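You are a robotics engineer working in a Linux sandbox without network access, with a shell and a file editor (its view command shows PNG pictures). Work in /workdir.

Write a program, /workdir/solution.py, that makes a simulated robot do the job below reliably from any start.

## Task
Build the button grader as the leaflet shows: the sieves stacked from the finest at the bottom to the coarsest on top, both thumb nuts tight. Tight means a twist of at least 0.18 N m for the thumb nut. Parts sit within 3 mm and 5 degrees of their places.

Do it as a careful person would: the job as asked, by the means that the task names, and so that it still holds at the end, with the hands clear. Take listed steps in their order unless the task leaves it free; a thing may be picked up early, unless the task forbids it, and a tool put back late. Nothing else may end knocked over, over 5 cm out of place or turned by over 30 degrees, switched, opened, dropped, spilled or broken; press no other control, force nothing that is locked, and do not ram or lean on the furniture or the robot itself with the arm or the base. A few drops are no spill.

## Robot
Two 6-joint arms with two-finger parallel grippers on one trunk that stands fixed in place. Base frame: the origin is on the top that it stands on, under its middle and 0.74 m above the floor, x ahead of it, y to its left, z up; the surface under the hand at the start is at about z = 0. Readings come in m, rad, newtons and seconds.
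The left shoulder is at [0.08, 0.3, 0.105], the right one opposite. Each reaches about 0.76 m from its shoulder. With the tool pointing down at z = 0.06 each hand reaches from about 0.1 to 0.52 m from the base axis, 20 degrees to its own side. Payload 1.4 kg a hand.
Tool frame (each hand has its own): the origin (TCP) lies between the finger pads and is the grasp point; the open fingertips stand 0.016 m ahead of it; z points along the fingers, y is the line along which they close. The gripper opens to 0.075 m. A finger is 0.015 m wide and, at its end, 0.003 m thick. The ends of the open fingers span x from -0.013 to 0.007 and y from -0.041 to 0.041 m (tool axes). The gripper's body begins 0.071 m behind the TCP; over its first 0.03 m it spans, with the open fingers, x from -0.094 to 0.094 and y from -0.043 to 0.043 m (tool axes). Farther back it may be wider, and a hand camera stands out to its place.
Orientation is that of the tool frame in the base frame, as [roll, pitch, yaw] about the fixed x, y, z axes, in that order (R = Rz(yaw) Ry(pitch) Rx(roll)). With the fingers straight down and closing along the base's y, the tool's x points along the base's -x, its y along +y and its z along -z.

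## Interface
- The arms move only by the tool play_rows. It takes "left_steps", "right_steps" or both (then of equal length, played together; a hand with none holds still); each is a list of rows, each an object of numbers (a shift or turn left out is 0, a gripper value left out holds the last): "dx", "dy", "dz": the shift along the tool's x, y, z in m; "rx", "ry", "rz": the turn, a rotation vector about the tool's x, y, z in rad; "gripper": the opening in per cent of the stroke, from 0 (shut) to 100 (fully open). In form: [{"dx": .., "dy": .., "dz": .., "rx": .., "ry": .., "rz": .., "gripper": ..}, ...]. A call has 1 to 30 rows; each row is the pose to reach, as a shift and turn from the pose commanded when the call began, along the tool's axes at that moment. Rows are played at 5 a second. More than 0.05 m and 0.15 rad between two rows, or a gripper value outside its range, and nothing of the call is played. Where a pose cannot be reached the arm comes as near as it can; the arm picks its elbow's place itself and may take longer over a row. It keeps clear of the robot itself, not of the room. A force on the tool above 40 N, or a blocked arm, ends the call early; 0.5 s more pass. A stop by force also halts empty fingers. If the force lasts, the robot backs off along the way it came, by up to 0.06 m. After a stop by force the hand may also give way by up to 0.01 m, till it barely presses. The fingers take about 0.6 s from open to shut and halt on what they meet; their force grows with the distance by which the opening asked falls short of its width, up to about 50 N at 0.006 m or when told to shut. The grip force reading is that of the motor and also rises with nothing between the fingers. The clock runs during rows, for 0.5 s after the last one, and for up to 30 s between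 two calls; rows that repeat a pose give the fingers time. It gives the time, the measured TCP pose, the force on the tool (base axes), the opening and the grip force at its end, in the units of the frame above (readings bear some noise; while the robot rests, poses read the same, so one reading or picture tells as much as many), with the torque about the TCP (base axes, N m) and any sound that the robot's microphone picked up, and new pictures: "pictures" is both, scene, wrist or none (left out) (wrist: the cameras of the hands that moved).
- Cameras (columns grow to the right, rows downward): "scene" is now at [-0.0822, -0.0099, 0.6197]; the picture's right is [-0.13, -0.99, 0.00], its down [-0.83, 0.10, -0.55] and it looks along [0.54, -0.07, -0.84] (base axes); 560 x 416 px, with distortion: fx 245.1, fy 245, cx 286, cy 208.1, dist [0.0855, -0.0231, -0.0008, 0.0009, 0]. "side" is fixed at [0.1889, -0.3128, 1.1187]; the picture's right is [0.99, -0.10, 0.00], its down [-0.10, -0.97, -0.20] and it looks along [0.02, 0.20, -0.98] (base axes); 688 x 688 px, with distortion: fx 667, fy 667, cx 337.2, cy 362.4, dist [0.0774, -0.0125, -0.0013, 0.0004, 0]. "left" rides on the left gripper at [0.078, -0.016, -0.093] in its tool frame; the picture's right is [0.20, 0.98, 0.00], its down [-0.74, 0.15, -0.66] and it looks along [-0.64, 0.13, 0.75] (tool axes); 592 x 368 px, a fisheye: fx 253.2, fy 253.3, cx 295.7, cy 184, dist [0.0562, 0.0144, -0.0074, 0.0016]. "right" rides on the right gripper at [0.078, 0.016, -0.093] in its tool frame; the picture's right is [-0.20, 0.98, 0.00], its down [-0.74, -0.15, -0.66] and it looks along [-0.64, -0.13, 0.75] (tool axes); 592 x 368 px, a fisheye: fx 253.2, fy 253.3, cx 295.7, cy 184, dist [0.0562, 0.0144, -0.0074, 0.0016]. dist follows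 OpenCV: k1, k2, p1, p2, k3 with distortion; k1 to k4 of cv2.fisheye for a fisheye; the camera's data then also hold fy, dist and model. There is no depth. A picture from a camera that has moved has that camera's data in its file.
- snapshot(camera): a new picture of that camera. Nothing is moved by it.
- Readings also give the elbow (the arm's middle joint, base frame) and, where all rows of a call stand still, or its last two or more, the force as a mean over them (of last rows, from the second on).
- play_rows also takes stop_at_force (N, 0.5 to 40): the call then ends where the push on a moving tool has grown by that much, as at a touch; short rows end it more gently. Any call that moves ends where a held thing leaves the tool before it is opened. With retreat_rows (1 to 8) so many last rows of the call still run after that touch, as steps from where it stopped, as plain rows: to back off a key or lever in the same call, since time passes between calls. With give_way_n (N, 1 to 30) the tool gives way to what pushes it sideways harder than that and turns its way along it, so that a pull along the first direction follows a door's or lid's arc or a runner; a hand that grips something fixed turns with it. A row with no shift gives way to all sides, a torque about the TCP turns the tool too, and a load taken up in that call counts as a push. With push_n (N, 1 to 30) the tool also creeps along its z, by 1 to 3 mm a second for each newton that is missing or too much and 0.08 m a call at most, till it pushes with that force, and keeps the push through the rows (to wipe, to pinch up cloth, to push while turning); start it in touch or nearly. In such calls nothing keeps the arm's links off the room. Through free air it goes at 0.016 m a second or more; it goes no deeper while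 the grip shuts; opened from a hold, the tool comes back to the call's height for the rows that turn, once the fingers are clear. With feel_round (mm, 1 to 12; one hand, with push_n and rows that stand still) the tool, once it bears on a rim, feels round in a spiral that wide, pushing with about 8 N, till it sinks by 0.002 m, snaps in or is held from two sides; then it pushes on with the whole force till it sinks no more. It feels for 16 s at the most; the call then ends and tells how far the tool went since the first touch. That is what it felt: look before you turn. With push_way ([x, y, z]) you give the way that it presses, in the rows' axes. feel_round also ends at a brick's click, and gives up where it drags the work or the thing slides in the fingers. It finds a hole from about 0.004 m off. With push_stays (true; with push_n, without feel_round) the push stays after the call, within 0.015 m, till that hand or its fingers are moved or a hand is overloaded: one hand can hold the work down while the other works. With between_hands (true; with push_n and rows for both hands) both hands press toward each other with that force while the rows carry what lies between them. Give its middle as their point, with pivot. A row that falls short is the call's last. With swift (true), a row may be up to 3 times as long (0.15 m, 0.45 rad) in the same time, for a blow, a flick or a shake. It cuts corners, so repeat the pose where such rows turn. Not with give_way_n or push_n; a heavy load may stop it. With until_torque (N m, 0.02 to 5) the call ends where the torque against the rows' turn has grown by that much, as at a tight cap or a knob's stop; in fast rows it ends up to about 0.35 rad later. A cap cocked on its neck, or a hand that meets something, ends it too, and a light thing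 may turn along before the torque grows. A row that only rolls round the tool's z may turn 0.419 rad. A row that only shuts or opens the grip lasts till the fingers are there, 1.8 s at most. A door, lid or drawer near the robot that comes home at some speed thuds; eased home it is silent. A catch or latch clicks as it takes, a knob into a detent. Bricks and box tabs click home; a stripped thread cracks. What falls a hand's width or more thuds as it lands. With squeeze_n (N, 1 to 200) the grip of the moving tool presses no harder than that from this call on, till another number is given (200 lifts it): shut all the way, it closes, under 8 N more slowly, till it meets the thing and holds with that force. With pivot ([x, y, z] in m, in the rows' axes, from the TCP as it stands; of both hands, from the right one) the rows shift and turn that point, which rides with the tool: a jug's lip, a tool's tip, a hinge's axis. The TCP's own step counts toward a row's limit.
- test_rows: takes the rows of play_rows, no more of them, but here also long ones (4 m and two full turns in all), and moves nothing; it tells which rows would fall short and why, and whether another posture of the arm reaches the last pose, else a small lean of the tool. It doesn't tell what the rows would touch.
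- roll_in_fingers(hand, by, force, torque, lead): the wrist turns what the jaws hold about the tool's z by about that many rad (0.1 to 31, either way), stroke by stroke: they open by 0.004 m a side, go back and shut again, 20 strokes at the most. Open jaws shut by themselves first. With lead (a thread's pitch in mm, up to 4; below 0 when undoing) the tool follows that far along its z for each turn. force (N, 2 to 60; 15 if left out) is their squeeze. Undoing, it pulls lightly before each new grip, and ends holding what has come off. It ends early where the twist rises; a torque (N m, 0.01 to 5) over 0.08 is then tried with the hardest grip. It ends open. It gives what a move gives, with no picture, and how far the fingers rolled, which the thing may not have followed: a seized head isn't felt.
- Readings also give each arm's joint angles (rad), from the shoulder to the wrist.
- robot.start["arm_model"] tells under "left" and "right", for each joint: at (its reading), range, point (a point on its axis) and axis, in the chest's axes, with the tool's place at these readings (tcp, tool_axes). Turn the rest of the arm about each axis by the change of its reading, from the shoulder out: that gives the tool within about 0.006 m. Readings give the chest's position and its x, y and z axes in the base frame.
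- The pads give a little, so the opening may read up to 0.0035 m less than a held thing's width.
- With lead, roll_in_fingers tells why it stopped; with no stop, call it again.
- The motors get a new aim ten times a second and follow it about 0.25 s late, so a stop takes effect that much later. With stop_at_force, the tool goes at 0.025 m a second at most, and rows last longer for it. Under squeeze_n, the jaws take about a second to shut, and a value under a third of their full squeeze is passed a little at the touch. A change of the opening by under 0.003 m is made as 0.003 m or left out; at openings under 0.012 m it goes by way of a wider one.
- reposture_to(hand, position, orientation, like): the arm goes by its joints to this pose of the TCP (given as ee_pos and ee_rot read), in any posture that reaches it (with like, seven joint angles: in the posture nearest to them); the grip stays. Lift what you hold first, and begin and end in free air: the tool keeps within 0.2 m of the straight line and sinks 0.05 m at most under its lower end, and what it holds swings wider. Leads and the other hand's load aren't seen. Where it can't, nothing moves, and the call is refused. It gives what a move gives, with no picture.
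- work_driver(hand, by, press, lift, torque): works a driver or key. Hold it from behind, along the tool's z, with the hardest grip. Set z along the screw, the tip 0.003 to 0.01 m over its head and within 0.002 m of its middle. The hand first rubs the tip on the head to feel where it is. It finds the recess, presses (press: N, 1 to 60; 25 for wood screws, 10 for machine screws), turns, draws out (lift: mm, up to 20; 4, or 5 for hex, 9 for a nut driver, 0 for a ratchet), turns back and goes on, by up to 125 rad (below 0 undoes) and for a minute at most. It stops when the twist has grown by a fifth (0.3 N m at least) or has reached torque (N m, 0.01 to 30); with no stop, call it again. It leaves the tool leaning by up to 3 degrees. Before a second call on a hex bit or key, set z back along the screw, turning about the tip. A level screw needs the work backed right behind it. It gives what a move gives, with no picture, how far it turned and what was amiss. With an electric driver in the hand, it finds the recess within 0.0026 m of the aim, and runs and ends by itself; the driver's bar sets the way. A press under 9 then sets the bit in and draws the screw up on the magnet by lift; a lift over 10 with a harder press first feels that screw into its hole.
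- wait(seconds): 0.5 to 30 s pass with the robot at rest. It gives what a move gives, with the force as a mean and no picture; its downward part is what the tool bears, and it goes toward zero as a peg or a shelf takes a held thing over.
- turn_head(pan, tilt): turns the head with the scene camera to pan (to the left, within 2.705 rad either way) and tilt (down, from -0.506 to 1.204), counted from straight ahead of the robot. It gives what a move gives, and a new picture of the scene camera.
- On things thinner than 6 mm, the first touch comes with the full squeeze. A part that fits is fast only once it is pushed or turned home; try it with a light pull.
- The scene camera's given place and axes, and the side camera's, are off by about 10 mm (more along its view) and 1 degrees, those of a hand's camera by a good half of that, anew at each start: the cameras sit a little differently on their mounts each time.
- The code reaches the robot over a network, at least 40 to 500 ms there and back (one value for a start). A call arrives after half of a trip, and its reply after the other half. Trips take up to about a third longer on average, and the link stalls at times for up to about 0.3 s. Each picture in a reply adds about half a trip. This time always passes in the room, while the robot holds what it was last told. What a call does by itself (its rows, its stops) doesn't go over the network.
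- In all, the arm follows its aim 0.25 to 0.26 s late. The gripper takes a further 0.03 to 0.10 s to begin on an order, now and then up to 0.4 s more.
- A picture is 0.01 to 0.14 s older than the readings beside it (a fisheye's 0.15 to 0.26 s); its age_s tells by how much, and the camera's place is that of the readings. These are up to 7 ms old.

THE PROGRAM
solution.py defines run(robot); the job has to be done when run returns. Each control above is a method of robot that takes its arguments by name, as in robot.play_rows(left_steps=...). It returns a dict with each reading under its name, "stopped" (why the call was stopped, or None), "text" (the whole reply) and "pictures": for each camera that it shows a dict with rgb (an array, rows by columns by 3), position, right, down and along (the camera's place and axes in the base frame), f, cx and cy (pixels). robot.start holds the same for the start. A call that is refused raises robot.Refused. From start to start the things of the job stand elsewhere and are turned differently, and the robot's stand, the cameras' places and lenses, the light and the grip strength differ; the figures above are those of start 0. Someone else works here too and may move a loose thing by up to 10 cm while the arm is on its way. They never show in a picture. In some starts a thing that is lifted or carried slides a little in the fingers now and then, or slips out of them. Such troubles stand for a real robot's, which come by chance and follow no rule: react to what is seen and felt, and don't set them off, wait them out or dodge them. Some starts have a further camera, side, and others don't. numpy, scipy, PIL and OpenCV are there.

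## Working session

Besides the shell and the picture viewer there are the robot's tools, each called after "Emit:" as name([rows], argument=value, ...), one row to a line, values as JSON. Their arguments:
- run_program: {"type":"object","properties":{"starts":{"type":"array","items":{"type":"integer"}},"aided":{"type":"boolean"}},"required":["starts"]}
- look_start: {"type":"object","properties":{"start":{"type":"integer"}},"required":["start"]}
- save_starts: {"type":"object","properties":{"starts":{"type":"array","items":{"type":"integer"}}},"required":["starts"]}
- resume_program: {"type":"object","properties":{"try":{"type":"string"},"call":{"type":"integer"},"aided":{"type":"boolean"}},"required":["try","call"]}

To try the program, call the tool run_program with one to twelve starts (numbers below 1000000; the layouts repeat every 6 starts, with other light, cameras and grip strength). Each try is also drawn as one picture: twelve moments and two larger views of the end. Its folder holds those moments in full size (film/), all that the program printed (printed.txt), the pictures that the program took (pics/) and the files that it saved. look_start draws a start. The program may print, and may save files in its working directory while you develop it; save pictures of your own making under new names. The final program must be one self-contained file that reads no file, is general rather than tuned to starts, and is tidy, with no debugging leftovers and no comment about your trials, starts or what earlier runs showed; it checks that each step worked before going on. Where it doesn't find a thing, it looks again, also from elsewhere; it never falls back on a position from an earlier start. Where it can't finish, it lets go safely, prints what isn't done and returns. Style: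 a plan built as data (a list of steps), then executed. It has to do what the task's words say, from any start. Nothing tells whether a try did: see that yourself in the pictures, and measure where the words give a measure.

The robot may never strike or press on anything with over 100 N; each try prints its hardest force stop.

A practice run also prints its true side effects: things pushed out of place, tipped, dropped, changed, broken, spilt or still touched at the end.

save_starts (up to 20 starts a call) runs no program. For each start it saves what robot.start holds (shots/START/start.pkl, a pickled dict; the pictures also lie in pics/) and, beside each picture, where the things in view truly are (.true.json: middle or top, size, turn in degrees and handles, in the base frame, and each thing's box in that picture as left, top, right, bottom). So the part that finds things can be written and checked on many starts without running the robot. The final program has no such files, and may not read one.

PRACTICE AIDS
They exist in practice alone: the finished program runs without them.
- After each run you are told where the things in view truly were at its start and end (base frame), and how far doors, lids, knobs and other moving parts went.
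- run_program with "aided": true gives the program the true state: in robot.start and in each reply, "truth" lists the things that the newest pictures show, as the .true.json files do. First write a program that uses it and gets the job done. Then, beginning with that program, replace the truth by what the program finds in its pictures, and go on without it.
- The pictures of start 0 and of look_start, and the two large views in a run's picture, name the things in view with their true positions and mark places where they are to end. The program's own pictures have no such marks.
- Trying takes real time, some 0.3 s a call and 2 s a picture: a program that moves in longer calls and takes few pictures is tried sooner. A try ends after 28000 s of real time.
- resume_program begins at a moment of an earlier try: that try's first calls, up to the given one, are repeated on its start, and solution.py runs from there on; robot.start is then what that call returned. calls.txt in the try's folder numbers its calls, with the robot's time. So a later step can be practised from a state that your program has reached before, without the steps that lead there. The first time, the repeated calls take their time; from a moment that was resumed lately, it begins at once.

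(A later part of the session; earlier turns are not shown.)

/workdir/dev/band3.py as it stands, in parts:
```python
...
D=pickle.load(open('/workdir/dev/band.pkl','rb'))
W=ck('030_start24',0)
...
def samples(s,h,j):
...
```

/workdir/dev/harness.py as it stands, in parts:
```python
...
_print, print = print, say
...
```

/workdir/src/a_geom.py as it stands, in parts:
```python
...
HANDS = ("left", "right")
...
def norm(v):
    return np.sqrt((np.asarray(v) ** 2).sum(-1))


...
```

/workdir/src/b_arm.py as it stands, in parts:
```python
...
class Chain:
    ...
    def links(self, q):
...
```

```bash
cd /workdir && cp -r src dev/src_bak7 && cat src/a_geom.py | sed -n 1,138p && cat > dev/band5.py <<'E'
from band3 import *
rows=[]
for s in D:
    for h in HANDS:
        if (s,h)==(26,'right'): continue
        ch=W.arms[h].chain; X=samples(s,h,1); Q={d['c']:d['q'] for d in D[s] if d['h']==h}
        L=ch.links(np.array([Q[int(c)] for c in X[:,6]]))
        sh,el,sw=(L[:,j,:3,:3]@ch.points[j]+L[:,j,:3,3] for j in (1,2,4))
        g=norm((el+2*sw-3*sh)[:,:2]); rows.append(np.c_[X[:,0],X[:,1],g,X[:,2:5]@np.array([1,.8,1.2])])
way,raw,g,g0=np.vstack(rows).T
print(np.polyfit(g,g0,1),np.std(g0-np.polyval(np.polyfit(g,g0,1),g)))
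A=np.c_[way,way*g,g,np.ones(len(g))]; w=np.ones(len(A))
for _ in range(6):
    c=np.linalg.lstsq(A*w[:,None],raw*w,rcond=None)[0]; r=raw-A@c; w=1/np.sqrt(1+(r/0.25)**2)
print(c,1.48*np.median(np.abs(r)))
for lo in np.arange(0.1,0.9,0.1):
    m=(g>lo)&(g<lo+0.1)
    if m.sum()>8: print(round(lo,1),m.sum(),'down',np.percentile(raw[m&(way>0)],[16,50,84]),'up',np.percentile(raw[m&(way<0)],[16,50,84]))
E
python3 dev/band5.py
```

```text
import itertools

import cv2
import numpy as np
from scipy.spatial.distance import cdist
from scipy.spatial.transform import Rotation

MM = 1e-3
DEG = np.pi / 180
HANDS = ("left", "right")
UP = np.array([0.0, 0.0, 1.0])


class Trouble(Exception):
    """A step did not work."""


# ---------------------------------------------------------------- geometry

def pose(position=(0, 0, 0), rotation=None):
    T = np.eye(4)
    T[:3, 3] = position
    if rotation is not None:
        T[:3, :3] = rotation
    return T


def turn(vector):
    return cv2.Rodrigues(np.array(vector, float))[0]


def turn_of(R):
    return Rotation.from_matrix(R).as_rotvec()


def twist(x):
    return pose(x[:3], turn(x[3:6]))


def twist_of(T):
    return np.r_[T[:3, 3], turn_of(T[:3, :3])]


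def inverse(T):
    return pose(-T[:3, :3].T @ T[:3, 3], T[:3, :3].T)


def adjoint(T):
    R = T[:3, :3]
    return np.block([[R, np.cross(T[:3, 3], R.T).T], [np.zeros((3, 3)), R]])


def apply(T, points):
    return np.asarray(points) @ T[:3, :3].T + T[:3, 3]


def shifted(T, by):
    return pose(by) @ T


def raised(T, by):
    return shifted(T, by * UP)


def flat(x, y, z=0.0, yaw=0.0):
    return pose((x, y, z), turn((0, 0, yaw)))


def yaw_of(T):
    return np.arctan2(T[1, 0] - T[0, 1], T[0, 0] + T[1, 1])


def heading_of(T):
    """The way in which tool poses point, from the line along which their fingers close."""
    return np.arctan2(-T[..., 0, 1], T[..., 1, 1])


def lean_of(T):
    return np.arccos(np.clip(T[2, 2], -1, 1))


def wrap(angle, period=2 * np.pi):
    return (angle + period / 2) % period - period / 2


def norm(v):
    return np.sqrt((np.asarray(v) ** 2).sum(-1))


def unit(v):
    return v / (norm(v)[..., None] + 1e-12)


def nearest_rotation(M):
    u, _, vt = np.linalg.svd(M)
    return u @ vt


def tool_pose(position, yaw, tilt):
    """Fingers down and leaning by tilt toward the heading yaw; they close along a level line."""
    return pose(position, turn((0, 0, yaw)) @ turn((0, -tilt, 0)) @ np.diag([-1.0, 1.0, -1.0]))


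def circle(radius, z, count, phase=0.0):
    a = phase + np.arange(count) * 2 * np.pi / count
    return np.stack([radius * np.cos(a), radius * np.sin(a), np.full(count, z)], 1)


def between(a, b, count):
    return np.linspace(np.asarray(a, float), np.asarray(b, float), count)



def spread(shift, lift, lean, yaw):
    """Deviations or tolerances of a pose, from mm and degrees."""
    return np.array([shift * MM, shift * MM, lift * MM, lean * DEG, lean * DEG, yaw * DEG])


def miss_of(T, target, point=(0, 0, 0)):
    """The shift of a point of a pose, and the turn, that lead to a target."""
    return np.r_[apply(target, point) - apply(T, point), turn_of(target[:3, :3] @ T[:3, :3].T)]


def close(miss, within):
    share = np.abs(miss) / within
    return max(norm(share[:2]), share[2], norm(share[3:5]), share[5]) < 1


def straight(start, target):
    x = twist_of(inverse(start) @ target)
    return [start @ twist(x * t) for t in np.linspace(0, 1, int(2 + norm(x[:3]) / 0.015 + norm(x[3:]) / 0.1))[1:]]


def about(point, yaw):
    """A turn about the upright line through a point."""
    return flat(*point[:2], 0.0, yaw) @ flat(-point[0], -point[1])


[ 0.99 -0.07] 0.0072796765869792
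[ 0.32  1.36 -0.35 -0.01] 0.2349539135509314Traceback (most recent call last):
  File "/workdir/dev/band5.py", line 18, in <module>
    if m.sum()>8: print(round(lo,1),m.sum(),'down',np.percentile(raw[m&(way>0)],[16,50,84]),'up',np.percentile(raw[m&(way<0)],[16,50,84]))
                                                   ~~~~~~~~~~~~~^^^^^^^^^^^^^^^^^^^^^^^^^^^
    return _quantile_unchecked(
        a, q, axis, out, overwrite_input, method, keepdims, weights)
    return _ureduce(a,
                    func=_quantile_ureduce_func,
    ...<5 lines>...
                    overwrite_input=overwrite_input,
                    method=method)
    r = func(a, **kwargs)
    result = _quantile(arr,
                       quantiles=q,
    ...<2 lines>...
                       out=out,
                       weights=wgt)
    slices_having_nans = np.isnan(arr[-1, ...])
                                  ~~~^^^^^^^^^
IndexError: index -1 is out of bounds for axis 0 with size 0
```

```bash
cd /workdir && wc -l src/*.py && cat src/b_arm.py
```

```text
  138 src/a_geom.py
  277 src/b_arm.py
  150 src/c_shapes.py
  118 src/d_view.py
  533 src/e_scene.py
  160 src/f_space.py
  568 src/g_work.py
   45 src/h_plan.py
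 1989 total
# ---------------------------------------------------------------- the arms

JOINTS = [0, 1, 3, 4, 5, 6]
FRICTION_LAG = np.array([0.4, 0.85, 0.95, 1.3, 1.05, 0.7]) * DEG
BACKLASH = np.array([0.17, 0.0, 0.0, 0.0, 0.0, 0.0]) * DEG
SCATTER = np.array([0.2, 0.2, 0.45, 0.1, 0.1, 0.1]) * DEG
FULL_OPENING = 0.075


class Chain:
    """Kinematics of one arm, for many postures at once."""

    def __init__(self, model, chest):
        self.home = np.array(model["at"])[JOINTS]
        self.low, self.high = np.array(model["range"])[JOINTS].T
        self.points = apply(chest, np.array(model["point"])[JOINTS])
        self.axes = unit(np.array(model["axis"])[JOINTS] @ chest[:3, :3].T)
        self.tool = chest @ pose(model["tcp"], nearest_rotation(np.array(model["tool_axes"]).T))
        self.cross = np.array([np.cross(np.eye(3), a) for a in self.axes])
        self.foot = self.points[0, :2]

    def links(self, q):
        q = np.atleast_2d(q) - self.home
        frames, T = [], np.eye(4)
        for j, K in enumerate(self.cross):
            R = np.eye(3) + np.sin(q[:, j, None, None]) * K + (1 - np.cos(q[:, j, None, None])) * (K @ K)
            step = np.zeros((len(q), 4, 4))
            step[:, :3, :3], step[:, :3, 3], step[:, 3, 3] = R, self.points[j] - R @ self.points[j], 1
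            T = T @ step
            frames.append(T)
        return np.stack(frames, 1)

    def forward(self, q):
        T = self.links(q)[:, 5] @ self.tool
        return T[0] if np.ndim(q) == 1 else T

    def jacobian(self, q):
        """Tool poses, and the TCP's shift and turn (base axes) per joint."""
        L = self.links(q)
        T = L[:, 5] @ self.tool
        axes = np.einsum("njab,jb->nja", L[:, :, :3, :3], self.axes)
        points = np.einsum("njab,jb->nja", L[:, :, :3, :3], self.points) + L[:, :, :3, 3]
        return T, np.concatenate([np.cross(axes, T[:, None, :3, 3] - points), axes], 2).transpose(0, 2, 1)

    def seed(self, T):
        away = T[:, :2, 3] - self.foot
        heading = np.arctan2(away[:, 1], away[:, 0])
        q = np.tile([0.0, 0.2, 1.5, 1.1, np.pi / 2, 0.0], (len(T), 1))
        q[:, 0] = heading * np.sign(self.axes[0, 2])
        roll = wrap(heading_of(T) - heading)
        q[:, 5] = np.clip(roll * np.sign(self.axes[5, 2]), -2.0, 2.0)
        return q

    def solve(self, targets, seed=None):
        """Joint angles for tool poses, and how far inside the joints' ranges each lies (below 0: out of reach)."""
        T = np.reshape(targets, (-1, 4, 4))
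        q = self.seed(T) if seed is None else np.tile(seed, (len(T), 1))
        weight = np.r_[1, 1, 1, 0.25, 0.25, 0.25]
        for _ in range(25):
            F, J = self.jacobian(q)
            error = np.hstack([T[:, :3, 3] - F[:, :3, 3], turn_of(T[:, :3, :3] @ F[:, :3, :3].transpose(0, 2, 1))])
            error, J = error * weight, J * weight[:, None]
            if np.abs(error).max() < 1e-6:
                break
            Jt = J.transpose(0, 2, 1)
            step = np.linalg.solve(Jt @ J + 1e-5 * np.eye(6), Jt @ error[..., None])[..., 0]
            q = np.clip(q + step / np.maximum(1, np.abs(step).max(1, keepdims=True) / 0.4), self.low - 0.3, self.high + 0.3)
        room = np.where(norm(error) < 2e-4, np.minimum(q - self.low, self.high - q).min(1), -1.0)
        return (q[0], room[0]) if np.ndim(targets) == 2 else (q, room)


class Arm:
    """One arm: its readings, its calibration, and rows that make up for the joints' friction."""

    def __init__(self, name, start):
        self.name = name
        self.side = 1 if name == "left" else -1
        self.chain = Chain(start["arm_model"][name], pose(start["chest position"], np.array(start["chest axes"]).T))
        self.offset = np.zeros(6)
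        self.play = np.zeros(6)
        self.slack = np.zeros(6)
        self.lag = np.zeros(6)
        self.way = np.zeros(6)
        self.vigour = np.ones((2, 6))
        along, right = unit(np.array([-0.643, 0.133 * self.side, 0.754])), np.array([0.203 * self.side, 0.979, 0.0])
        self.mount = pose((0.0775, -0.016 * self.side, -0.0935),
                          nearest_rotation(np.column_stack([right, np.cross(along, right), along])))
        self.rest = self.chain.solve(tool_pose(np.r_[self.chain.foot + (0.2, 0.15 * self.side), 0.24], 0.6 * self.side, 30 * DEG))[0]
        self.held = None
        self.motors = None
        self.read(start)

    def read(self, reply):
        name = self.name
        T = pose(reply[name + "_ee_pos"], Rotation.from_euler("xyz", reply[name + "_ee_rot"]).as_matrix())
        self.motors = self.chain.solve(T, np.array(reply[name + "_joint angles"])[JOINTS])[0]
        self.opening = reply[name + "_opening"]
        self.force = np.array(reply[name + "_wrist_force"])
        self.torque = np.array(reply[name + "_torque"])

    @property
    def error(self):
        return self.offset + self.play + self.slack

    @property
    def joints(self):
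        return self.motors + self.error

    @property
    def tool(self):
        return self.chain.forward(self.joints)

    def reach(self, targets, near=False):
        """True joint angles for tool poses, and the room that the motors have left there."""
        q, room = self.chain.solve(targets, self.joints if near else None)
        motors = q - self.error
        return q, np.where(room > -1, np.minimum(motors - self.chain.low, self.chain.high - motors).min(-1), -1.0)

    def arc(self):
        """The shoulder or the elbow, whichever lowers the tool more steeply: its turn and the tool's shift for each metre up."""
        J = self.chain.jacobian(self.joints)[1][0]
        joint = min((1, 2), key=lambda j: norm(J[:2, j]) / abs(J[2, j]) + 0.1 * j)
        return np.eye(6)[joint] / J[2, joint], J[:3, joint] / J[2, joint]

    def miss(self, target, point):
        """The way from a point of the tool to its target, and each joint's effect on that point.

        Height is counted along the arc, on which the tool sinks most truly, and lean about the held part's axes."""
        T, J = (a[0] for a in self.chain.jacobian(self.joints))
        J[:3] += np.cross(J[3:].T, T[:3, :3] @ point).T
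        axes = np.eye(6)
        axes[:2, 2] = -self.arc()[1][:2]
        if self.held:
            axes[3:, 3:] = turn((0, 0, -yaw_of(self.held.pose)))
        return axes @ miss_of(T, target, point), axes @ J

    def aims(self, path):
        """Motor aims that lead each joint along the path by its backlash and its friction lag."""
        aims, lag, slack, last = [], self.lag, self.slack, self.joints
        for q in path:
            way = np.where(np.abs(q - last) > 0.06 * DEG, np.sign(q - last), 0)
            lag = np.where(way == 0, lag, way * np.maximum(FRICTION_LAG, way * lag))
            slack = np.where(way == 0, slack, -way * BACKLASH)
            last = np.where(way == 0, last, q)
            aims.append(np.clip(last - self.offset - self.play - slack + lag, self.chain.low + 0.002, self.chain.high - 0.002))
        return np.array(aims)

    def arrive(self, path):
        """Note the way in which each joint has last run on a path through free air."""
        for q in path:
            self.way = np.where(np.abs(path[-1] - q) > 1.5 * DEG, np.sign(path[-1] - q), self.way)
        self.slack = np.where(self.way == 0, self.slack, -self.way * BACKLASH)
        self.vigour = np.where(self.way == 0, self.vigour, 0.6 * self.vigour + 0.4)

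    def recentre(self):
        """At rest after such a path each joint trails by its friction; any more is sag, which is discounted bit by bit."""
        excess = np.abs(self.way) * self.lag - self.way * FRICTION_LAG
        self.lag = self.lag - excess + 0.8 * np.clip(excess, -0.9 * DEG, 0.9 * DEG)

    def rows(self, aims, opening):
        start = inverse(self.chain.forward(self.motors + self.lag))
        rows = [dict(zip(("dx", "dy", "dz", "rx", "ry", "rz"), map(float, twist_of(start @ T))))
                for T in self.chain.forward(aims)]
        return rows if opening is None else [dict(row, gripper=float(100 * opening / FULL_OPENING)) for row in rows]

    def spans(self, path):
        """The length of each leg of a joint path, in rows at full speed."""
        T = self.chain.forward(np.asarray(path))
        angles = norm(turn_of(T[1:, :3, :3] @ T[:-1, :3, :3].transpose(0, 2, 1)))
        return np.max([norm(np.diff(T[:, :3, 3], axis=0)) / 0.032, angles / 0.095,
                       np.abs(np.diff(path, axis=0)).max(1) / 0.12], axis=0)

    def timed(self, path, speed=1.0):
        """A joint path cut into rows, eased in and out."""
        path = np.vstack([self.joints, path])
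        fine = np.vstack([between(a, b, 9)[:-1] for a, b in zip(path, path[1:])] + [path[-1]])
        length = np.r_[0, np.cumsum(self.spans(fine) + 1e-9)] / speed
        count = int(np.ceil(length[-1] + min(2.0, 2 * length[-1])))
        pace = np.minimum(1.0, (1 + np.minimum(np.arange(count), np.arange(count)[::-1])) / 3)
        at = np.cumsum(pace) / pace.sum() * length[-1]
        return np.stack([np.interp(at, length, fine[:, j]) for j in range(6)], 1)


class Body:
    """The robot: plays joint paths and keeps the readings."""

    def __init__(self, robot):
        self.robot = robot
        self.arms = {name: Arm(name, robot.start) for name in HANDS}
        self.on_move = None
        self.stopped = None

    def take(self, reply, aims=None):
        self.stopped = reply.get("stopped") or next((reply[key] for key in reply if "out of reach" in key), None)
        for name, arm in self.arms.items():
            if name + "_ee_pos" not in reply:
                continue
            before, aim = arm.motors, arm.motors + arm.lag
            arm.read(reply)
            travel, driven = np.abs(arm.motors - before), aims is not None and name in aims
            if driven:
                aim = aims[name][-1]
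                travel = np.maximum(travel, np.ptp(aims[name], axis=0) - 3 * FRICTION_LAG)
            arm.lag = np.zeros(6) if driven and self.stopped else aim - arm.motors
            arm.slack = np.clip(arm.slack + before - arm.motors, -BACKLASH, BACKLASH)
            if not driven:
                arm.recentre()
            arm.way = np.zeros(6)
            if self.on_move:
                self.on_move(arm, travel)
        return reply

    def send(self, arm, rows, aims, **options):
        self.take(self.robot.play_rows(**{arm.name + "_steps": rows}, **options), {arm.name: aims})

    def play(self, arm, aims, opening=None, **options):
        """Play motor aims in as many calls as they need."""
        aims = np.vstack([arm.motors + arm.lag, aims])
        aims = np.vstack([between(a, b, int(2 + span / 1.45))[1:] for a, b, span in zip(aims, aims[1:], arm.spans(aims))])
        for part in np.array_split(aims, -(-len(aims) // 30)):
            self.send(arm, arm.rows(part, opening), part, **options)
            if self.stopped:
                break

    def follow(self, arm, path, speed=1.0, opening=None, free=True, **options):
        steps = np.vstack([arm.joints, arm.timed(path, speed)])
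        self.play(arm, arm.aims(steps[1:]), opening, **options)
        if free and not self.stopped:
            arm.arrive(steps)

    def grip(self, arm, opening, squeeze=200):
        """Unload all joints, then work the fingers."""
        aims = between(arm.motors + arm.lag, arm.motors, 4)[[1, 2, 3, 3, 3, 3]]
        self.send(arm, arm.rows(aims[:4], None) + arm.rows(aims[4:], opening), aims, squeeze_n=squeeze)

    def trace(self, arm, poses, speed=0.5, **options):
        """Move the tool through poses that lie close together."""
        path, room = arm.reach(np.array(poses), near=True)
        if room.min() < -2 * DEG:
            raise Trouble(f"the {arm.name} hand cannot reach that far")
        self.follow(arm, path, speed, **options)

    def line(self, arm, target, speed=0.5, **options):
        self.trace(arm, straight(arm.tool, target), speed, **options)

    def nudge(self, arm, target, point, within, vigour):
        """Jog the few joints that best cancel a small miss past their friction, and leave all joints unloaded."""
        miss, J = arm.miss(target, point)
        miss, J, best = miss / within, J / within[:, None], (np.inf, np.zeros(6))
        least = np.minimum(arm.chain.low + FRICTION_LAG - arm.motors, 0)
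        most = np.maximum(arm.chain.high - FRICTION_LAG - arm.motors, 0)
        for count in range(1, 7):
            for some in map(list, itertools.combinations(range(6), count)):
                step, doubt = np.zeros(6), (J[:, some] ** 2).sum(0)
                step[some] = np.linalg.solve(J[:, some].T @ J[:, some] + np.diag(0.03 * doubt), J[:, some].T @ miss)
                step = np.clip(step, least, most)
                cost = ((J @ step - miss) ** 2).sum() + 0.5 * doubt @ (SCATTER[some] ** 2 + 0.06 * step[some] ** 2)
                best = min(best, (cost, step), key=lambda b: b[0])
        way, start = np.sign(best[1]), arm.motors
        step = best[1] + np.abs(way) * (arm.slack + way * BACKLASH)
        size, used = np.abs(step) / FRICTION_LAG, np.array([way < 0, way > 0])
        jog = size + (vigour * used).sum(0) * np.interp(size, (0, 0.16, 0.7, 2.0), (1.4, 1.85, 1.85, 1.5))
        moves = way * FRICTION_LAG * np.array([0 * size, jog, size + np.clip(size - 1, 0, 1), size])
        self.play(arm, np.clip(start + moves, arm.chain.low, arm.chain.high))
        moved = (arm.motors - start) * way / FRICTION_LAG
        return vigour + used * (0.3 * np.clip(size - moved, -1.0, 0.6) + 0.12 * (moved < 0.25 * size))

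    def settle(self, arm, target, within, tries=5, point=(0, 0, 0), free=True):
        """Nudge until a point of the tool rests at its target; in free air, learn how hard each joint needs to be jogged."""
        point, vigour = np.array(point, float), arm.vigour
        for _ in range(tries):
            if close(arm.miss(target, point)[0], within):
                return
            vigour = np.clip(self.nudge(arm, target, point, within, vigour), 0.6, 2.4 if free else np.maximum(arm.vigour, 1.6))
            if free:
                arm.vigour = vigour
```

```bash
cd /workdir && cat src/a_geom.py && cat build.sh && cat dev/harness.py
```

```text
import itertools

import cv2
import numpy as np
from scipy.spatial.distance import cdist
from scipy.spatial.transform import Rotation

MM = 1e-3
DEG = np.pi / 180
HANDS = ("left", "right")
UP = np.array([0.0, 0.0, 1.0])


class Trouble(Exception):
    """A step did not work."""


# ---------------------------------------------------------------- geometry

def pose(position=(0, 0, 0), rotation=None):
    T = np.eye(4)
    T[:3, 3] = position
    if rotation is not None:
        T[:3, :3] = rotation
    return T


def turn(vector):
    return cv2.Rodrigues(np.array(vector, float))[0]


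def turn_of(R):
    return Rotation.from_matrix(R).as_rotvec()


def twist(x):
    return pose(x[:3], turn(x[3:6]))


def twist_of(T):
    return np.r_[T[:3, 3], turn_of(T[:3, :3])]


def inverse(T):
    return pose(-T[:3, :3].T @ T[:3, 3], T[:3, :3].T)


def adjoint(T):
    R = T[:3, :3]
    return np.block([[R, np.cross(T[:3, 3], R.T).T], [np.zeros((3, 3)), R]])


def apply(T, points):
    return np.asarray(points) @ T[:3, :3].T + T[:3, 3]


def shifted(T, by):
    return pose(by) @ T


def raised(T, by):
    return shifted(T, by * UP)


def flat(x, y, z=0.0, yaw=0.0):
    return pose((x, y, z), turn((0, 0, yaw)))


def yaw_of(T):
    return np.arctan2(T[1, 0] - T[0, 1], T[0, 0] + T[1, 1])


def heading_of(T):
    """The way in which tool poses point, from the line along which their fingers close."""
    return np.arctan2(-T[..., 0, 1], T[..., 1, 1])


def lean_of(T):
    return np.arccos(np.clip(T[2, 2], -1, 1))


def wrap(angle, period=2 * np.pi):
    return (angle + period / 2) % period - period / 2


def norm(v):
    return np.sqrt((np.asarray(v) ** 2).sum(-1))


def unit(v):
    return v / (norm(v)[..., None] + 1e-12)


def nearest_rotation(M):
    u, _, vt = np.linalg.svd(M)
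    return u @ vt


def tool_pose(position, yaw, tilt):
    """Fingers down and leaning by tilt toward the heading yaw; they close along a level line."""
    return pose(position, turn((0, 0, yaw)) @ turn((0, -tilt, 0)) @ np.diag([-1.0, 1.0, -1.0]))


def circle(radius, z, count, phase=0.0):
    a = phase + np.arange(count) * 2 * np.pi / count
    return np.stack([radius * np.cos(a), radius * np.sin(a), np.full(count, z)], 1)


def between(a, b, count):
    return np.linspace(np.asarray(a, float), np.asarray(b, float), count)



def spread(shift, lift, lean, yaw):
    """Deviations or tolerances of a pose, from mm and degrees."""
    return np.array([shift * MM, shift * MM, lift * MM, lean * DEG, lean * DEG, yaw * DEG])


def miss_of(T, target, point=(0, 0, 0)):
    """The shift of a point of a pose, and the turn, that lead to a target."""
    return np.r_[apply(target, point) - apply(T, point), turn_of(target[:3, :3] @ T[:3, :3].T)]


def close(miss, within):
    share = np.abs(miss) / within
    return max(norm(share[:2]), share[2], norm(share[3:5]), share[5]) < 1


def straight(start, target):
    x = twist_of(inverse(start) @ target)
    return [start @ twist(x * t) for t in np.linspace(0, 1, int(2 + norm(x[:3]) / 0.015 + norm(x[3:]) / 0.1))[1:]]


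def about(point, yaw):
    """A turn about the upright line through a point."""
    return flat(*point[:2], 0.0, yaw) @ flat(-point[0], -point[1])


#!/bin/sh
# usage: build.sh            -> final solution
#        build.sh "dict(...)" -> with the development harness
cd /workdir
cat src/*.py > solution.py
if [ -n "$1" ]; then printf '\nCONFIG = %s\n' "$1" >> solution.py; cat dev/harness.py $2 >> solution.py; fi
python3 -m py_compile solution.py


# ================================================================ development harness
import io, pickle, time, traceback, os, glob
np.set_printoptions(precision=1, suppress=True, linewidth=220, floatmode="fixed")
TRUE = {'grader base': 'base', 'catch pan': 'pan', 'sieve': 'sieve', 'grader lid': 'lid', 'clamp bar': 'bar', 'rubber washer': 'washer', 'thumb nut': 'nut'}
G = globals()


def _names():
    out = {k: v for k, v in G.items() if isinstance(v, (type, Shape)) and (isinstance(v, Shape) or v.__module__ == Shape.__module__)}
    out.update({'sieve ' + k: v for k, v in SIEVES.items()})
    return out


def freeze(obj):
    names = {id(v): k for k, v in _names().items()}

    class P(pickle.Pickler):
        def persistent_id(self, o):
            return 'robot' if isinstance(o, Spy) else names.get(id(o))
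    f = io.BytesIO()
    P(f).dump(obj)
    return f.getvalue()


def thaw(data, robot=None):
    names = {**_names(), 'robot': robot}

    class U(pickle.Unpickler):
        def persistent_load(self, k):
            return names[k]
    w = U(io.BytesIO(data)).load()
    for hand in w.scene.hands.values():
        hand.arm.offset, hand.arm.play = w.scene.estimate.x[hand.offset], w.scene.estimate.x[hand.play]
    return w


class Spy:
    def __init__(self, robot, calls=0):
        self.robot, self.start, self.Refused = robot, robot.start, robot.Refused
        self.calls, self.truth, self.time, self.pics, self.worker, self.trail = calls, [], 0.0, 0, None, []

    def __getattr__(self, name):
        def call(**kw):
            self.calls += 1
            reply = getattr(self.robot, name)(**kw)
            self.time = reply.get('time', self.time)
            self.trail.append((self.calls, name, kw,
                               {k: v for k, v in reply.items() if k not in ('pictures', 'text', 'truth')}))
            if reply.get('stopped'):
                log('STOPPED', reply['stopped'])
            if reply.get('sound'):
                log('SOUND', reply['sound'])
            if name == 'snapshot':
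                self.pics += 1
                self.truth = reply.get('truth') or []
                if CONFIG.get('keep', True):
                    pic = reply['pictures'][kw['camera']]
                    with open('looks.pkl', 'ab') as f:
                        pickle.dump(dict(call=self.calls, cam=kw['camera'], pic={k: v for k, v in pic.items() if k != 'rgb'},
                                         png=cv2.imencode('.png', pic['rgb'][..., ::-1])[1], truth=self.truth, state=freeze(self.worker)), f)
            return reply
        return call


def log(*a):
    with open('log.txt', 'a') as f:
        _print(f'[{SPY.calls} {SPY.time:.0f}s]', *a, file=f)


def say(*a, _print=print):
    log(*a)
    _print(f'[{SPY.calls}]', *a)


_print, print = print, say


def true_of(thing):
    kind = 'sieve' if thing.name in SIEVES else thing.name.split()[-1]
    c = apply(thing.pose, UP * thing.shape.height / 2)
    some = [t for t in SPY.truth if TRUE.get(t['name']) == kind]
    return (min(some, key=lambda t: norm(c - t['centre'])), c) if some else (None, c)


def err_of(thing):
    t, c = true_of(thing)
    if t is None:
        return '-'
    e = f"{(c - t['centre']) * 1000} tilt {lean_of(thing.pose) / DEG:.1f}/{t['tilt']}"
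    return e + (f" yaw {wrap(yaw_of(thing.pose) / DEG - t['yaw'], 180):.1f}" if thing.shape.period else '')


def show(a):
    if isinstance(a, np.ndarray) and a.shape == (6,):
        return np.r_[a[:3] * 1000, a[3:] / DEG]
    return round(float(a), 2) if isinstance(a, (float, np.floating)) else a


def note(self, *what):
    log('  ', *map(show, what))


def look(self, *names, _look=Worker.look, **kw):
    scores = _look(self, *names, **kw)
    focus = [a.held for a in self.arms.values() if a.held] + [self.base] + ([FOCUS[0]] if FOCUS else [])
    log('   look', *names, ' '.join(f'{t.name}:{s:.2f}' for t, s in scores.items() if t in focus or s < 0.6), '|', *(f'{t.name} {err_of(t)};' for t in dict.fromkeys(focus) if t.known))
    return scores


def pick(self, thing, *a, _pick=Worker.pick, **kw):
    FOCUS[:] = [thing]
    return _pick(self, thing, *a, **kw)


def follow(self, arm, path, *a, _follow=Body.follow, **kw):
    q, lag = arm.joints, arm.lag
    _follow(self, arm, path, *a, **kw)
    if CONFIG.get('joints'):
        log('     want', np.round((path[-1] - q) / DEG, 2).tolist(), 'over', np.round((arm.joints - path[-1]) / DEG, 2).tolist(),
            'lag', np.round(lag / DEG, 2).tolist(), np.round(arm.lag / DEG, 2).tolist())


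def track(self, arm, nut, seat, _track=Worker.track):
    FOCUS[:] = [nut]
    _track(self, arm, nut, seat)
    t, b = true_of(nut)[0], true_of(self.base)[0]
    if t:
        log('   nut true', t['centre'], t.get('yaw'), 'base', b and b['centre'], b and b.get('yaw'))


Worker.track = track
Body.follow = follow
FOCUS = []
Worker.note, Worker.look, Worker.pick = note, look, pick


def attempt(worker, *step, _attempt=attempt):
    k = next((k for k, s in enumerate(PLAN) if s[0] == step[0]), None)
    if k is not None:
        pickle.dump((k, freeze(worker)), open(f'ck_{SPY.calls}.pkl', 'wb'))
    log(f'STEP {k} {step[0]} t={SPY.time:.0f} pics={SPY.pics} cpu={time.process_time():.0f} real={time.time() - SPY.t0:.0f}')
    return _attempt(worker, *step)


def upgrade(worker):
    for arm in worker.arms.values():
        arm.__dict__.setdefault('way', np.zeros(6))
        arm.vigour = np.ones((2, 6))
    T = worker.things
    if 'nut 1' in T:
        for kind in ('nut', 'washer'):
            T['left ' + kind], T['right ' + kind] = T.pop(kind + ' 1'), T.pop(kind + ' 2')
        worker.scene.sort_pairs()


def run(robot):
    global SPY
    first = 0
    if CONFIG.get('resume'):
        folder, call = CONFIG['resume']
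        if isinstance(folder, dict):
            folder, call = folder[min(folder, key=lambda t: abs(t - robot.start['time']))]
        SPY = Spy(robot, call)
        first, data = pickle.load(open(f'/workdir/runs/{folder}/ck_{call}.pkl', 'rb'))
        worker = thaw(data, SPY)
        first = CONFIG.get('first', first)
        for k, v in dict(homes={}, failures=0).items():
            worker.__dict__.setdefault(k, v)
        upgrade(worker)
    else:
        SPY = Spy(robot)
        worker = Worker(SPY)
    SPY.worker, SPY.t0 = worker, time.time()
    try:
        if 'experiment' in G:
            return experiment(worker)
        execute(worker, PLAN[first:CONFIG.get('last')])
        pickle.dump((CONFIG.get('last'), freeze(worker)), open(f'ck_{SPY.calls}.pkl', 'wb'))
        say(f'END t={SPY.time:.0f} pics={SPY.pics} cpu={time.process_time():.0f} real={time.time() - SPY.t0:.0f}')
    except Exception:
        say(traceback.format_exc()[-900:])
    finally:
        pickle.dump(SPY.trail, open('trail.pkl', 'wb'))
```

```bash
cd /workdir && sed -n 1,300p src/g_work.py
```

```text
# ---------------------------------------------------------------- the work

PAD = np.array([-0.5, 0.0, 12.0]) * MM
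HOVER = 60 * MM
PITCH = 1.25 * MM
TIGHT = 0.26


class Hold:
    """How a kind of part is gripped: where, how wide open, how hard, and what the opening then reads; in mm and N."""

    def __init__(self, height, opening, width, squeeze=200, rim=0.0, along=(0,)):
        self.opening, self.width, self.squeeze = opening * MM, np.array(width) * MM, squeeze
        self.spots = [np.array([x, y, height]) * MM for x in along for y in {rim, -rim}]
        self.centred = not rim
        self.slide = spread(1.0, 1.0, 1.0, 0.0) if rim else np.array([MM, 0.2 * MM, MM, 0.2 * DEG, DEG, 0.1 * DEG])

    def grips(self):
        return [(tilt, tool_pose(spot, 0.0, tilt) @ pose(-PAD)) for spot in self.spots for tilt in np.arange(15, 51, 5) * DEG]

    def fits(self, opening):
        return self.width[0] < opening < self.width[1]


HOLDS = {PAN: Hold(15, 24, (1.5, 9), rim=48.5), LID: Hold(18, 46, (19, 28)), BAR: Hold(8.5, 50, (23, 31), along=(0, -20, -40)),
         WASHER: Hold(7.5, 44, (17, 26), squeeze=8), NUT: Hold(9.5, 52, (27, 35)),
         **{shape: Hold(19, 24, (1.5, 9), rim=48.5) for shape in SIEVES.values()}}


class Seat:
    """Where a part belongs on the base and how it goes in; in mm and degrees.

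    It slides in by depth. Its edge that leads lies so far from its middle; it leans toward that edge.
    A part that is screwed on is first turned by sweep."""

    def __init__(self, height, depth, edge=0.0, lean=0.0, sweep=0.0, x=0.0):
        self.local = flat(x * MM, 0.0, height * MM)
        self.depth, self.edge, self.lean, self.sweep = depth, edge * MM, lean * DEG, sweep * DEG

    def at(self, yaw, height=0.0, way=np.zeros(3)):
        """The part with its leading edge, which lies the given way, at a height in mm."""
        edge, lean = self.edge * way, turn(self.lean * np.cross(UP, way))
        return self.local @ pose(edge + height * MM * UP, lean) @ flat(*-edge, yaw)

    def stages(self, yaw, way):
        return [self.at(yaw, self.depth + 25, way), self.at(yaw - self.sweep / 2, self.depth / 2, way), self.at(yaw - self.sweep)]


class Worker:
    def __init__(self, robot):
        self.robot, self.body = robot, Body(robot)
        self.arms = self.body.arms
        self.scene = Scene(self.arms)
        self.space = Space(self.scene)
        self.things, self.base = self.scene.things, self.scene.base
        self.body.on_move = self.scene.moved
        self.homes = {}
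        self.failures = 0

    # ---- moving

    def other(self, arm):
        return self.arms[HANDS[1 - HANDS.index(arm.name)]]

    def go(self, arm, target, opening=None):
        goal, room = arm.reach(target)
        if room < -2 * DEG:
            raise Trouble(f"the {arm.name} hand cannot reach that far")
        path = self.space.route(arm, goal, max(arm.opening, opening or 0.0))
        self.body.follow(arm, path, 0.7 if arm.held else 1.0, opening)
        if self.body.stopped:
            raise Trouble(f"the {arm.name} arm was stopped: {self.body.stopped}")

    def park(self, arm):
        if np.abs(arm.joints - arm.rest).max() > 5 * DEG:
            self.go(arm, arm.chain.forward(arm.rest))

    def rise(self, arm, by):
        """Lift the hand; where the wrist is at its limit, the fingers lean more as they go."""
        targets = np.array([raised(arm.tool, by) @ pose(rotation=turn((0, -lean * DEG, 0))) for lean in range(0, 31, 3)])
        self.body.line(arm, targets[np.argmax(np.minimum(arm.reach(targets, near=True)[1], 1 * DEG))])

    def vantage(self, arm, point, distance, across=None, tilts=(-10, 0, 10, 20, 30, 40)):
        """A tool pose from which the hand's camera has a point in the open part of its picture, or None.

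        If a heading is given, the view runs across it as far as it can."""
        natural = np.arctan2(*(point[:2] - arm.chain.foot)[::-1])
        sight = arm.mount[:3, 3] + distance * np.array([-np.sin(24 * DEG), 0, np.cos(24 * DEG)])
        tilt, turned = np.array(list(itertools.product(tilts, range(-75, 76, 15)))).T * DEG
        poses = [tool_pose(point, natural + a, b) @ pose(-sight) for a, b in zip(turned, tilt)]
        merit = self.space.merit(arm, poses, FULL_OPENING)
        liking = merit - 0.8 * np.abs(tilt - tilt[0]) - (0.6 * np.abs(turned) if across is None else np.abs(np.cos(natural + turned - across)))
        best = np.argmax(np.where(merit > 1.4, liking, -np.inf))
        return poses[best] if merit[best] > 1.4 else None

    # ---- looking

    def snap(self, name):
        return self.body.take(self.robot.snapshot(camera=name))["pictures"][name]

    def look(self, *names, things=None, search=False):
        """Update the things, or everything, from new pictures; gives each thing's best score."""
        self.body.take(self.robot.wait(seconds=0.5))
        self.scene.drift()
        scores = {}
        for name in names:
            view = self.scene.view(name, self.snap(name))
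            if search:
                self.scene.balance(view)
            for thing, score in (self.scene.observe(view, things) if things else self.scene.inspect(view, search)).items():
                scores[thing] = max(score, scores.get(thing, 0.0))
        return scores

    def calibrate(self, name):
        arm = self.arms[name]
        self.body.line(arm, tool_pose(np.r_[arm.chain.foot + (0.3, 0), 0.3], 0.0, 45 * DEG), 1.0)
        for heading in (0.0, -0.3, 0.3, 0.6):
            self.go(arm, tool_pose(np.r_[arm.chain.foot + (0.34, 0), 0.36], heading * arm.side, 85 * DEG))
            supports = []
            for opening in (FULL_OPENING, 0.04):
                self.body.grip(arm, opening)
                self.body.take(self.robot.wait(seconds=0.5))
                supports.append(self.scene.calibrate(name, self.snap(name)))
            self.note("fingers", *supports)
            if min(supports) > 0.8:
                return
        raise Trouble(f"the {name} camera does not show its fingers clearly")

    def visit(self, arm, point, distance):
        """Search round a point with the camera of a free hand; tells whether it could be brought there."""
        target = None if arm.held else self.vantage(arm, point, distance)
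        if target is not None:
            self.go(arm, target, FULL_OPENING)
            self.look(arm.name, search=True)
        return target is not None

    def tour(self):
        """Visit places all over the table with the hand cameras, and yield after each look."""
        for reach, bearings, distance in ((0.3, (-50, 0, 45), 0.26), (0.17, (-60, 30), 0.22), (0.42, (-35, 0, 30), 0.22),
                                          (0.28, (-80, -25, 20, 75), 0.2)):
            for bearing, arm in itertools.product(bearings, self.arms.values()):
                if bearing < -30 and self.other(arm).tool[1, 3] * arm.side > -0.25:
                    self.park(self.other(arm))
                a = bearing * arm.side * DEG
                if self.visit(arm, np.r_[arm.chain.foot + reach * np.array([np.cos(a), np.sin(a)]), 0.0], distance):
                    yield

    def hunt(self, thing):
        """Look closely where a thing was lost, then from the head, then all over the table, and yield after each look."""
        place = thing.pose[:3, 3] if thing.parent else None
        for arm in sorted(self.arms.values(), key=lambda a: -a.side * place[1]) if thing.parent else ():
            self.park(self.other(arm))
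            yield self.visit(arm, place, 0.22)
        yield self.look("scene", search=True)
        yield from self.tour()

    def survey(self):
        self.body.take(self.robot.turn_head(pan=0.0, tilt=1.0))
        self.look("scene", search=True)
        if not self.base.known:
            raise Trouble("the base is not in view")
        for count, _ in enumerate(self.tour()):
            if count >= 5 and all(thing.known for thing in self.things.values()):
                break
        self.scene.sort_pairs()

    def find(self, thing):
        if not thing.known and not any(thing.known for _ in self.hunt(thing)):
            raise Trouble(f"the {thing.name} is nowhere to be seen")

    def watch(self, arm, *names):
        """Look at the held part, which may have slid in the fingers, and at what is built; gives their scores."""
        thing = arm.held
        for doubt in (0.5, 3.0, 8.0):
            if not HOLDS[thing.shape].fits(arm.opening):
                break
            thing.loosen(doubt * HOLDS[thing.shape].slide)
            scores = self.look(arm.name, *names, things=self.scene.built())
            if scores.get(thing, 0.0) > FOUND:
                return scores
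        raise Trouble(f"the {thing.name} is no longer seen in the fingers")

    def witness(self, arm, point):
        """Bring the other hand's camera to see a point of the base from the side; gives the cameras that then help."""
        helper = self.other(arm)
        for distance in (0.2, 0.24, 0.29):
            target = self.vantage(helper, apply(self.base.pose, point), distance, heading_of(arm.tool), (45, 35, 55, 25, 65))
            if target is not None:
                self.go(helper, target, FULL_OPENING)
                self.look(helper.name, things=[thing for thing in self.scene.built() if thing is not arm.held])
                arm.held.loosen(2.0 * HOLDS[arm.held.shape].slide)
                return [helper.name]
        return ["scene"]

    # ---- taking

    def best_turn(self, arm, thing, poses_at, outmost):
        """The merit and the best turn of a part's axes, given the tool poses needed for each turn."""
        yaws = np.arange(0, 2 * np.pi, thing.shape.period or 15 * DEG)
        poses = np.array([poses_at(yaw) for yaw in yaws])
        T = poses[:, poses.shape[1] // 2]
        turned = wrap(heading_of(T) - np.arctan2(*(T[:, :2, 3] - arm.chain.foot).T[::-1]))
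        merit, some = np.full(len(yaws), -9.0), np.abs(turned) < 110 * DEG
        found = self.space.merit(arm, poses[some].reshape(-1, 4, 4), HOLDS[thing.shape].opening, thing, True, outmost)
        found = found.reshape(some.sum(), poses.shape[1]).min(1)
        merit[some] = np.where(found > 0, found - 0.15 * np.abs(turned[some]), -9.0)
        merit += 0.05 * self.failures * self.space.random.normal(size=len(yaws))
        return merit.max(), yaws[merit.argmax()]

    def choose(self, thing, seat):
        """The best arm and grip, and the turns of the part's axes where it is taken and where it is put."""
        best, lying, base, way = (0.0, None), thing.pose, self.base.pose, self.inward(seat)
        outmost = max(LEAFLET_SIDE, apply(lying, thing.shape.corners)[:, 0].max() + 0.01)
        for arm in self.arms.values():
            for tilt, grip in HOLDS[thing.shape].grips():
                take, first = self.best_turn(arm, thing, lambda yaw: [
                    raised(lying @ flat(0, 0, 0, yaw) @ grip, lift) for lift in (0.0, HOVER)], outmost)
                put, last = self.best_turn(arm, thing, lambda yaw: [
                    base @ stage @ grip for stage in seat.stages(yaw, way)], outmost)
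                worth = take + 1.5 * put - 0.5 * abs(tilt - 27 * DEG) - 4 * abs(grip[0, 3]) + 2 * arm.side * lying[1, 3]
                best = max(best, (worth, (arm, grip, first, last)), key=lambda b: b[0])
        if best[1] is None:
            self.scene.lose(thing)
            raise Trouble(f"no hand can bring the {thing.name} to its place")
        self.note("chose", best[0], best[1][0].name, lean_of(best[1][1]) / DEG, twist_of(pose(best[1][1][:3, 3])))
        return best[1]

    def confirm(self, arm, thing):
        """See that a part still lies where the hand is bound for."""
        before = thing.pose
        thing.loosen(spread(1.0, 1.0 * thing.propped, 1.0 * thing.propped, 0.5 * bool(thing.shape.period)))
        if self.look(arm.name).get(thing, 0.0) < FOUND:
            self.scene.lose(thing)
        if not thing.known or norm(thing.pose[:3, 3] - before[:3, 3]) > 0.02:
            raise Trouble(f"the {thing.name} is no longer where it was")

    def pick(self, thing, seat):
        """Take a part; gives the arm, and the turn at which the part is to be put."""
        hold = HOLDS[thing.shape]
        self.find(self.base)
        self.find(thing)
        arm, grip, yaw, final = self.choose(thing, seat)
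        thing.hang_on(thing.parent, yaw)
        self.park(self.other(arm))
        self.go(arm, raised(thing.pose @ grip, HOVER), hold.opening)
        self.confirm(arm, thing)
        self.body.line(arm, raised(thing.pose @ grip, thing.shape.height - apply(grip, PAD)[2] + 14 * MM))
        self.confirm(arm, thing)
        self.body.line(arm, thing.pose @ grip)
        self.confirm(arm, thing)
        self.body.settle(arm, thing.pose @ grip, spread(1.0, 1.0, 1.2, 1.5), point=PAD)
        self.body.grip(arm, 0.0, hold.squeeze)
        if not hold.fits(arm.opening):
            self.body.grip(arm, hold.opening)
            raise Trouble(f"the fingers missed the {thing.name}")
        if not thing.propped or thing not in self.homes:
            self.homes[thing] = flat(*thing.pose[:2, 3], 0.0, yaw_of(thing.pose))
        arm.held = thing
        thing.hang_on(self.scene.hands[arm.name])
        thing.loosen(spread(2.0, 0.7, 2.0, 1.5) if hold.centred else spread(4.0, 2.0, 2.5, 0.0))
        if hold.centred:
            square = inverse(grip)[:3, :3]
            lean = turn_of(square.T @ thing.local[:3, :3])[1]
            thing.expect(pose(thing.local[:3, 3] * (1, 0, 1), square @ turn((0, lean, 0))), np.array([1, 0.4 * MM, 1, 0.5 * DEG, 1, 0.3 * DEG]))
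        self.rise(arm, HOVER)
        self.watch(arm)
        return arm, final

    # ---- placing

    def astray(self, seat):
        """How far the part that a seat rests on lies from the base's axis."""
        lower = [thing.local[:3, 3] for thing in self.scene.known()
                 if thing.parent is self.base and thing.local[2, 3] < seat.local[2, 3] - 12 * MM]
        return max(lower, key=lambda p: p[2], default=np.zeros(3)) * (1, 1, 0)

    def inward(self, seat):
        """The way in which a part's play in its seat takes it toward the base's axis."""
        return unit((0, 0.2 * MM, 0) - self.astray(seat))

    def line_up(self, arm, goal, point, within, *names):
        """Look and nudge by turns, till the held part rests at its goal; the point of it counts most."""
        for rounds in range(12):
            self.watch(arm, *names)
            target, spot = goal() @ inverse(arm.held.local), apply(arm.held.local, point)
            miss = arm.miss(target, spot)[0]
            self.note("hover", miss)
            if close(miss, within * max(1.0, 0.4 + rounds / 8)):
                return
            if close(miss, 2 * within + spread(2.0, 2.0, 0.0, 1.0)):
                self.body.settle(arm, target, 0.8 * within, 2, spot)
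            else:
                self.carry(arm, goal())
        raise Trouble(f"the {arm.held.name} cannot be lined up with its place")

    def fetch(self, arm, place):
        """Bring the held part by a clear way to a place over the base, and see that the base still stands under it."""
        for _ in range(3):
            self.go(arm, self.base.pose @ place @ inverse(arm.held.local))
            before = self.base.pose
```

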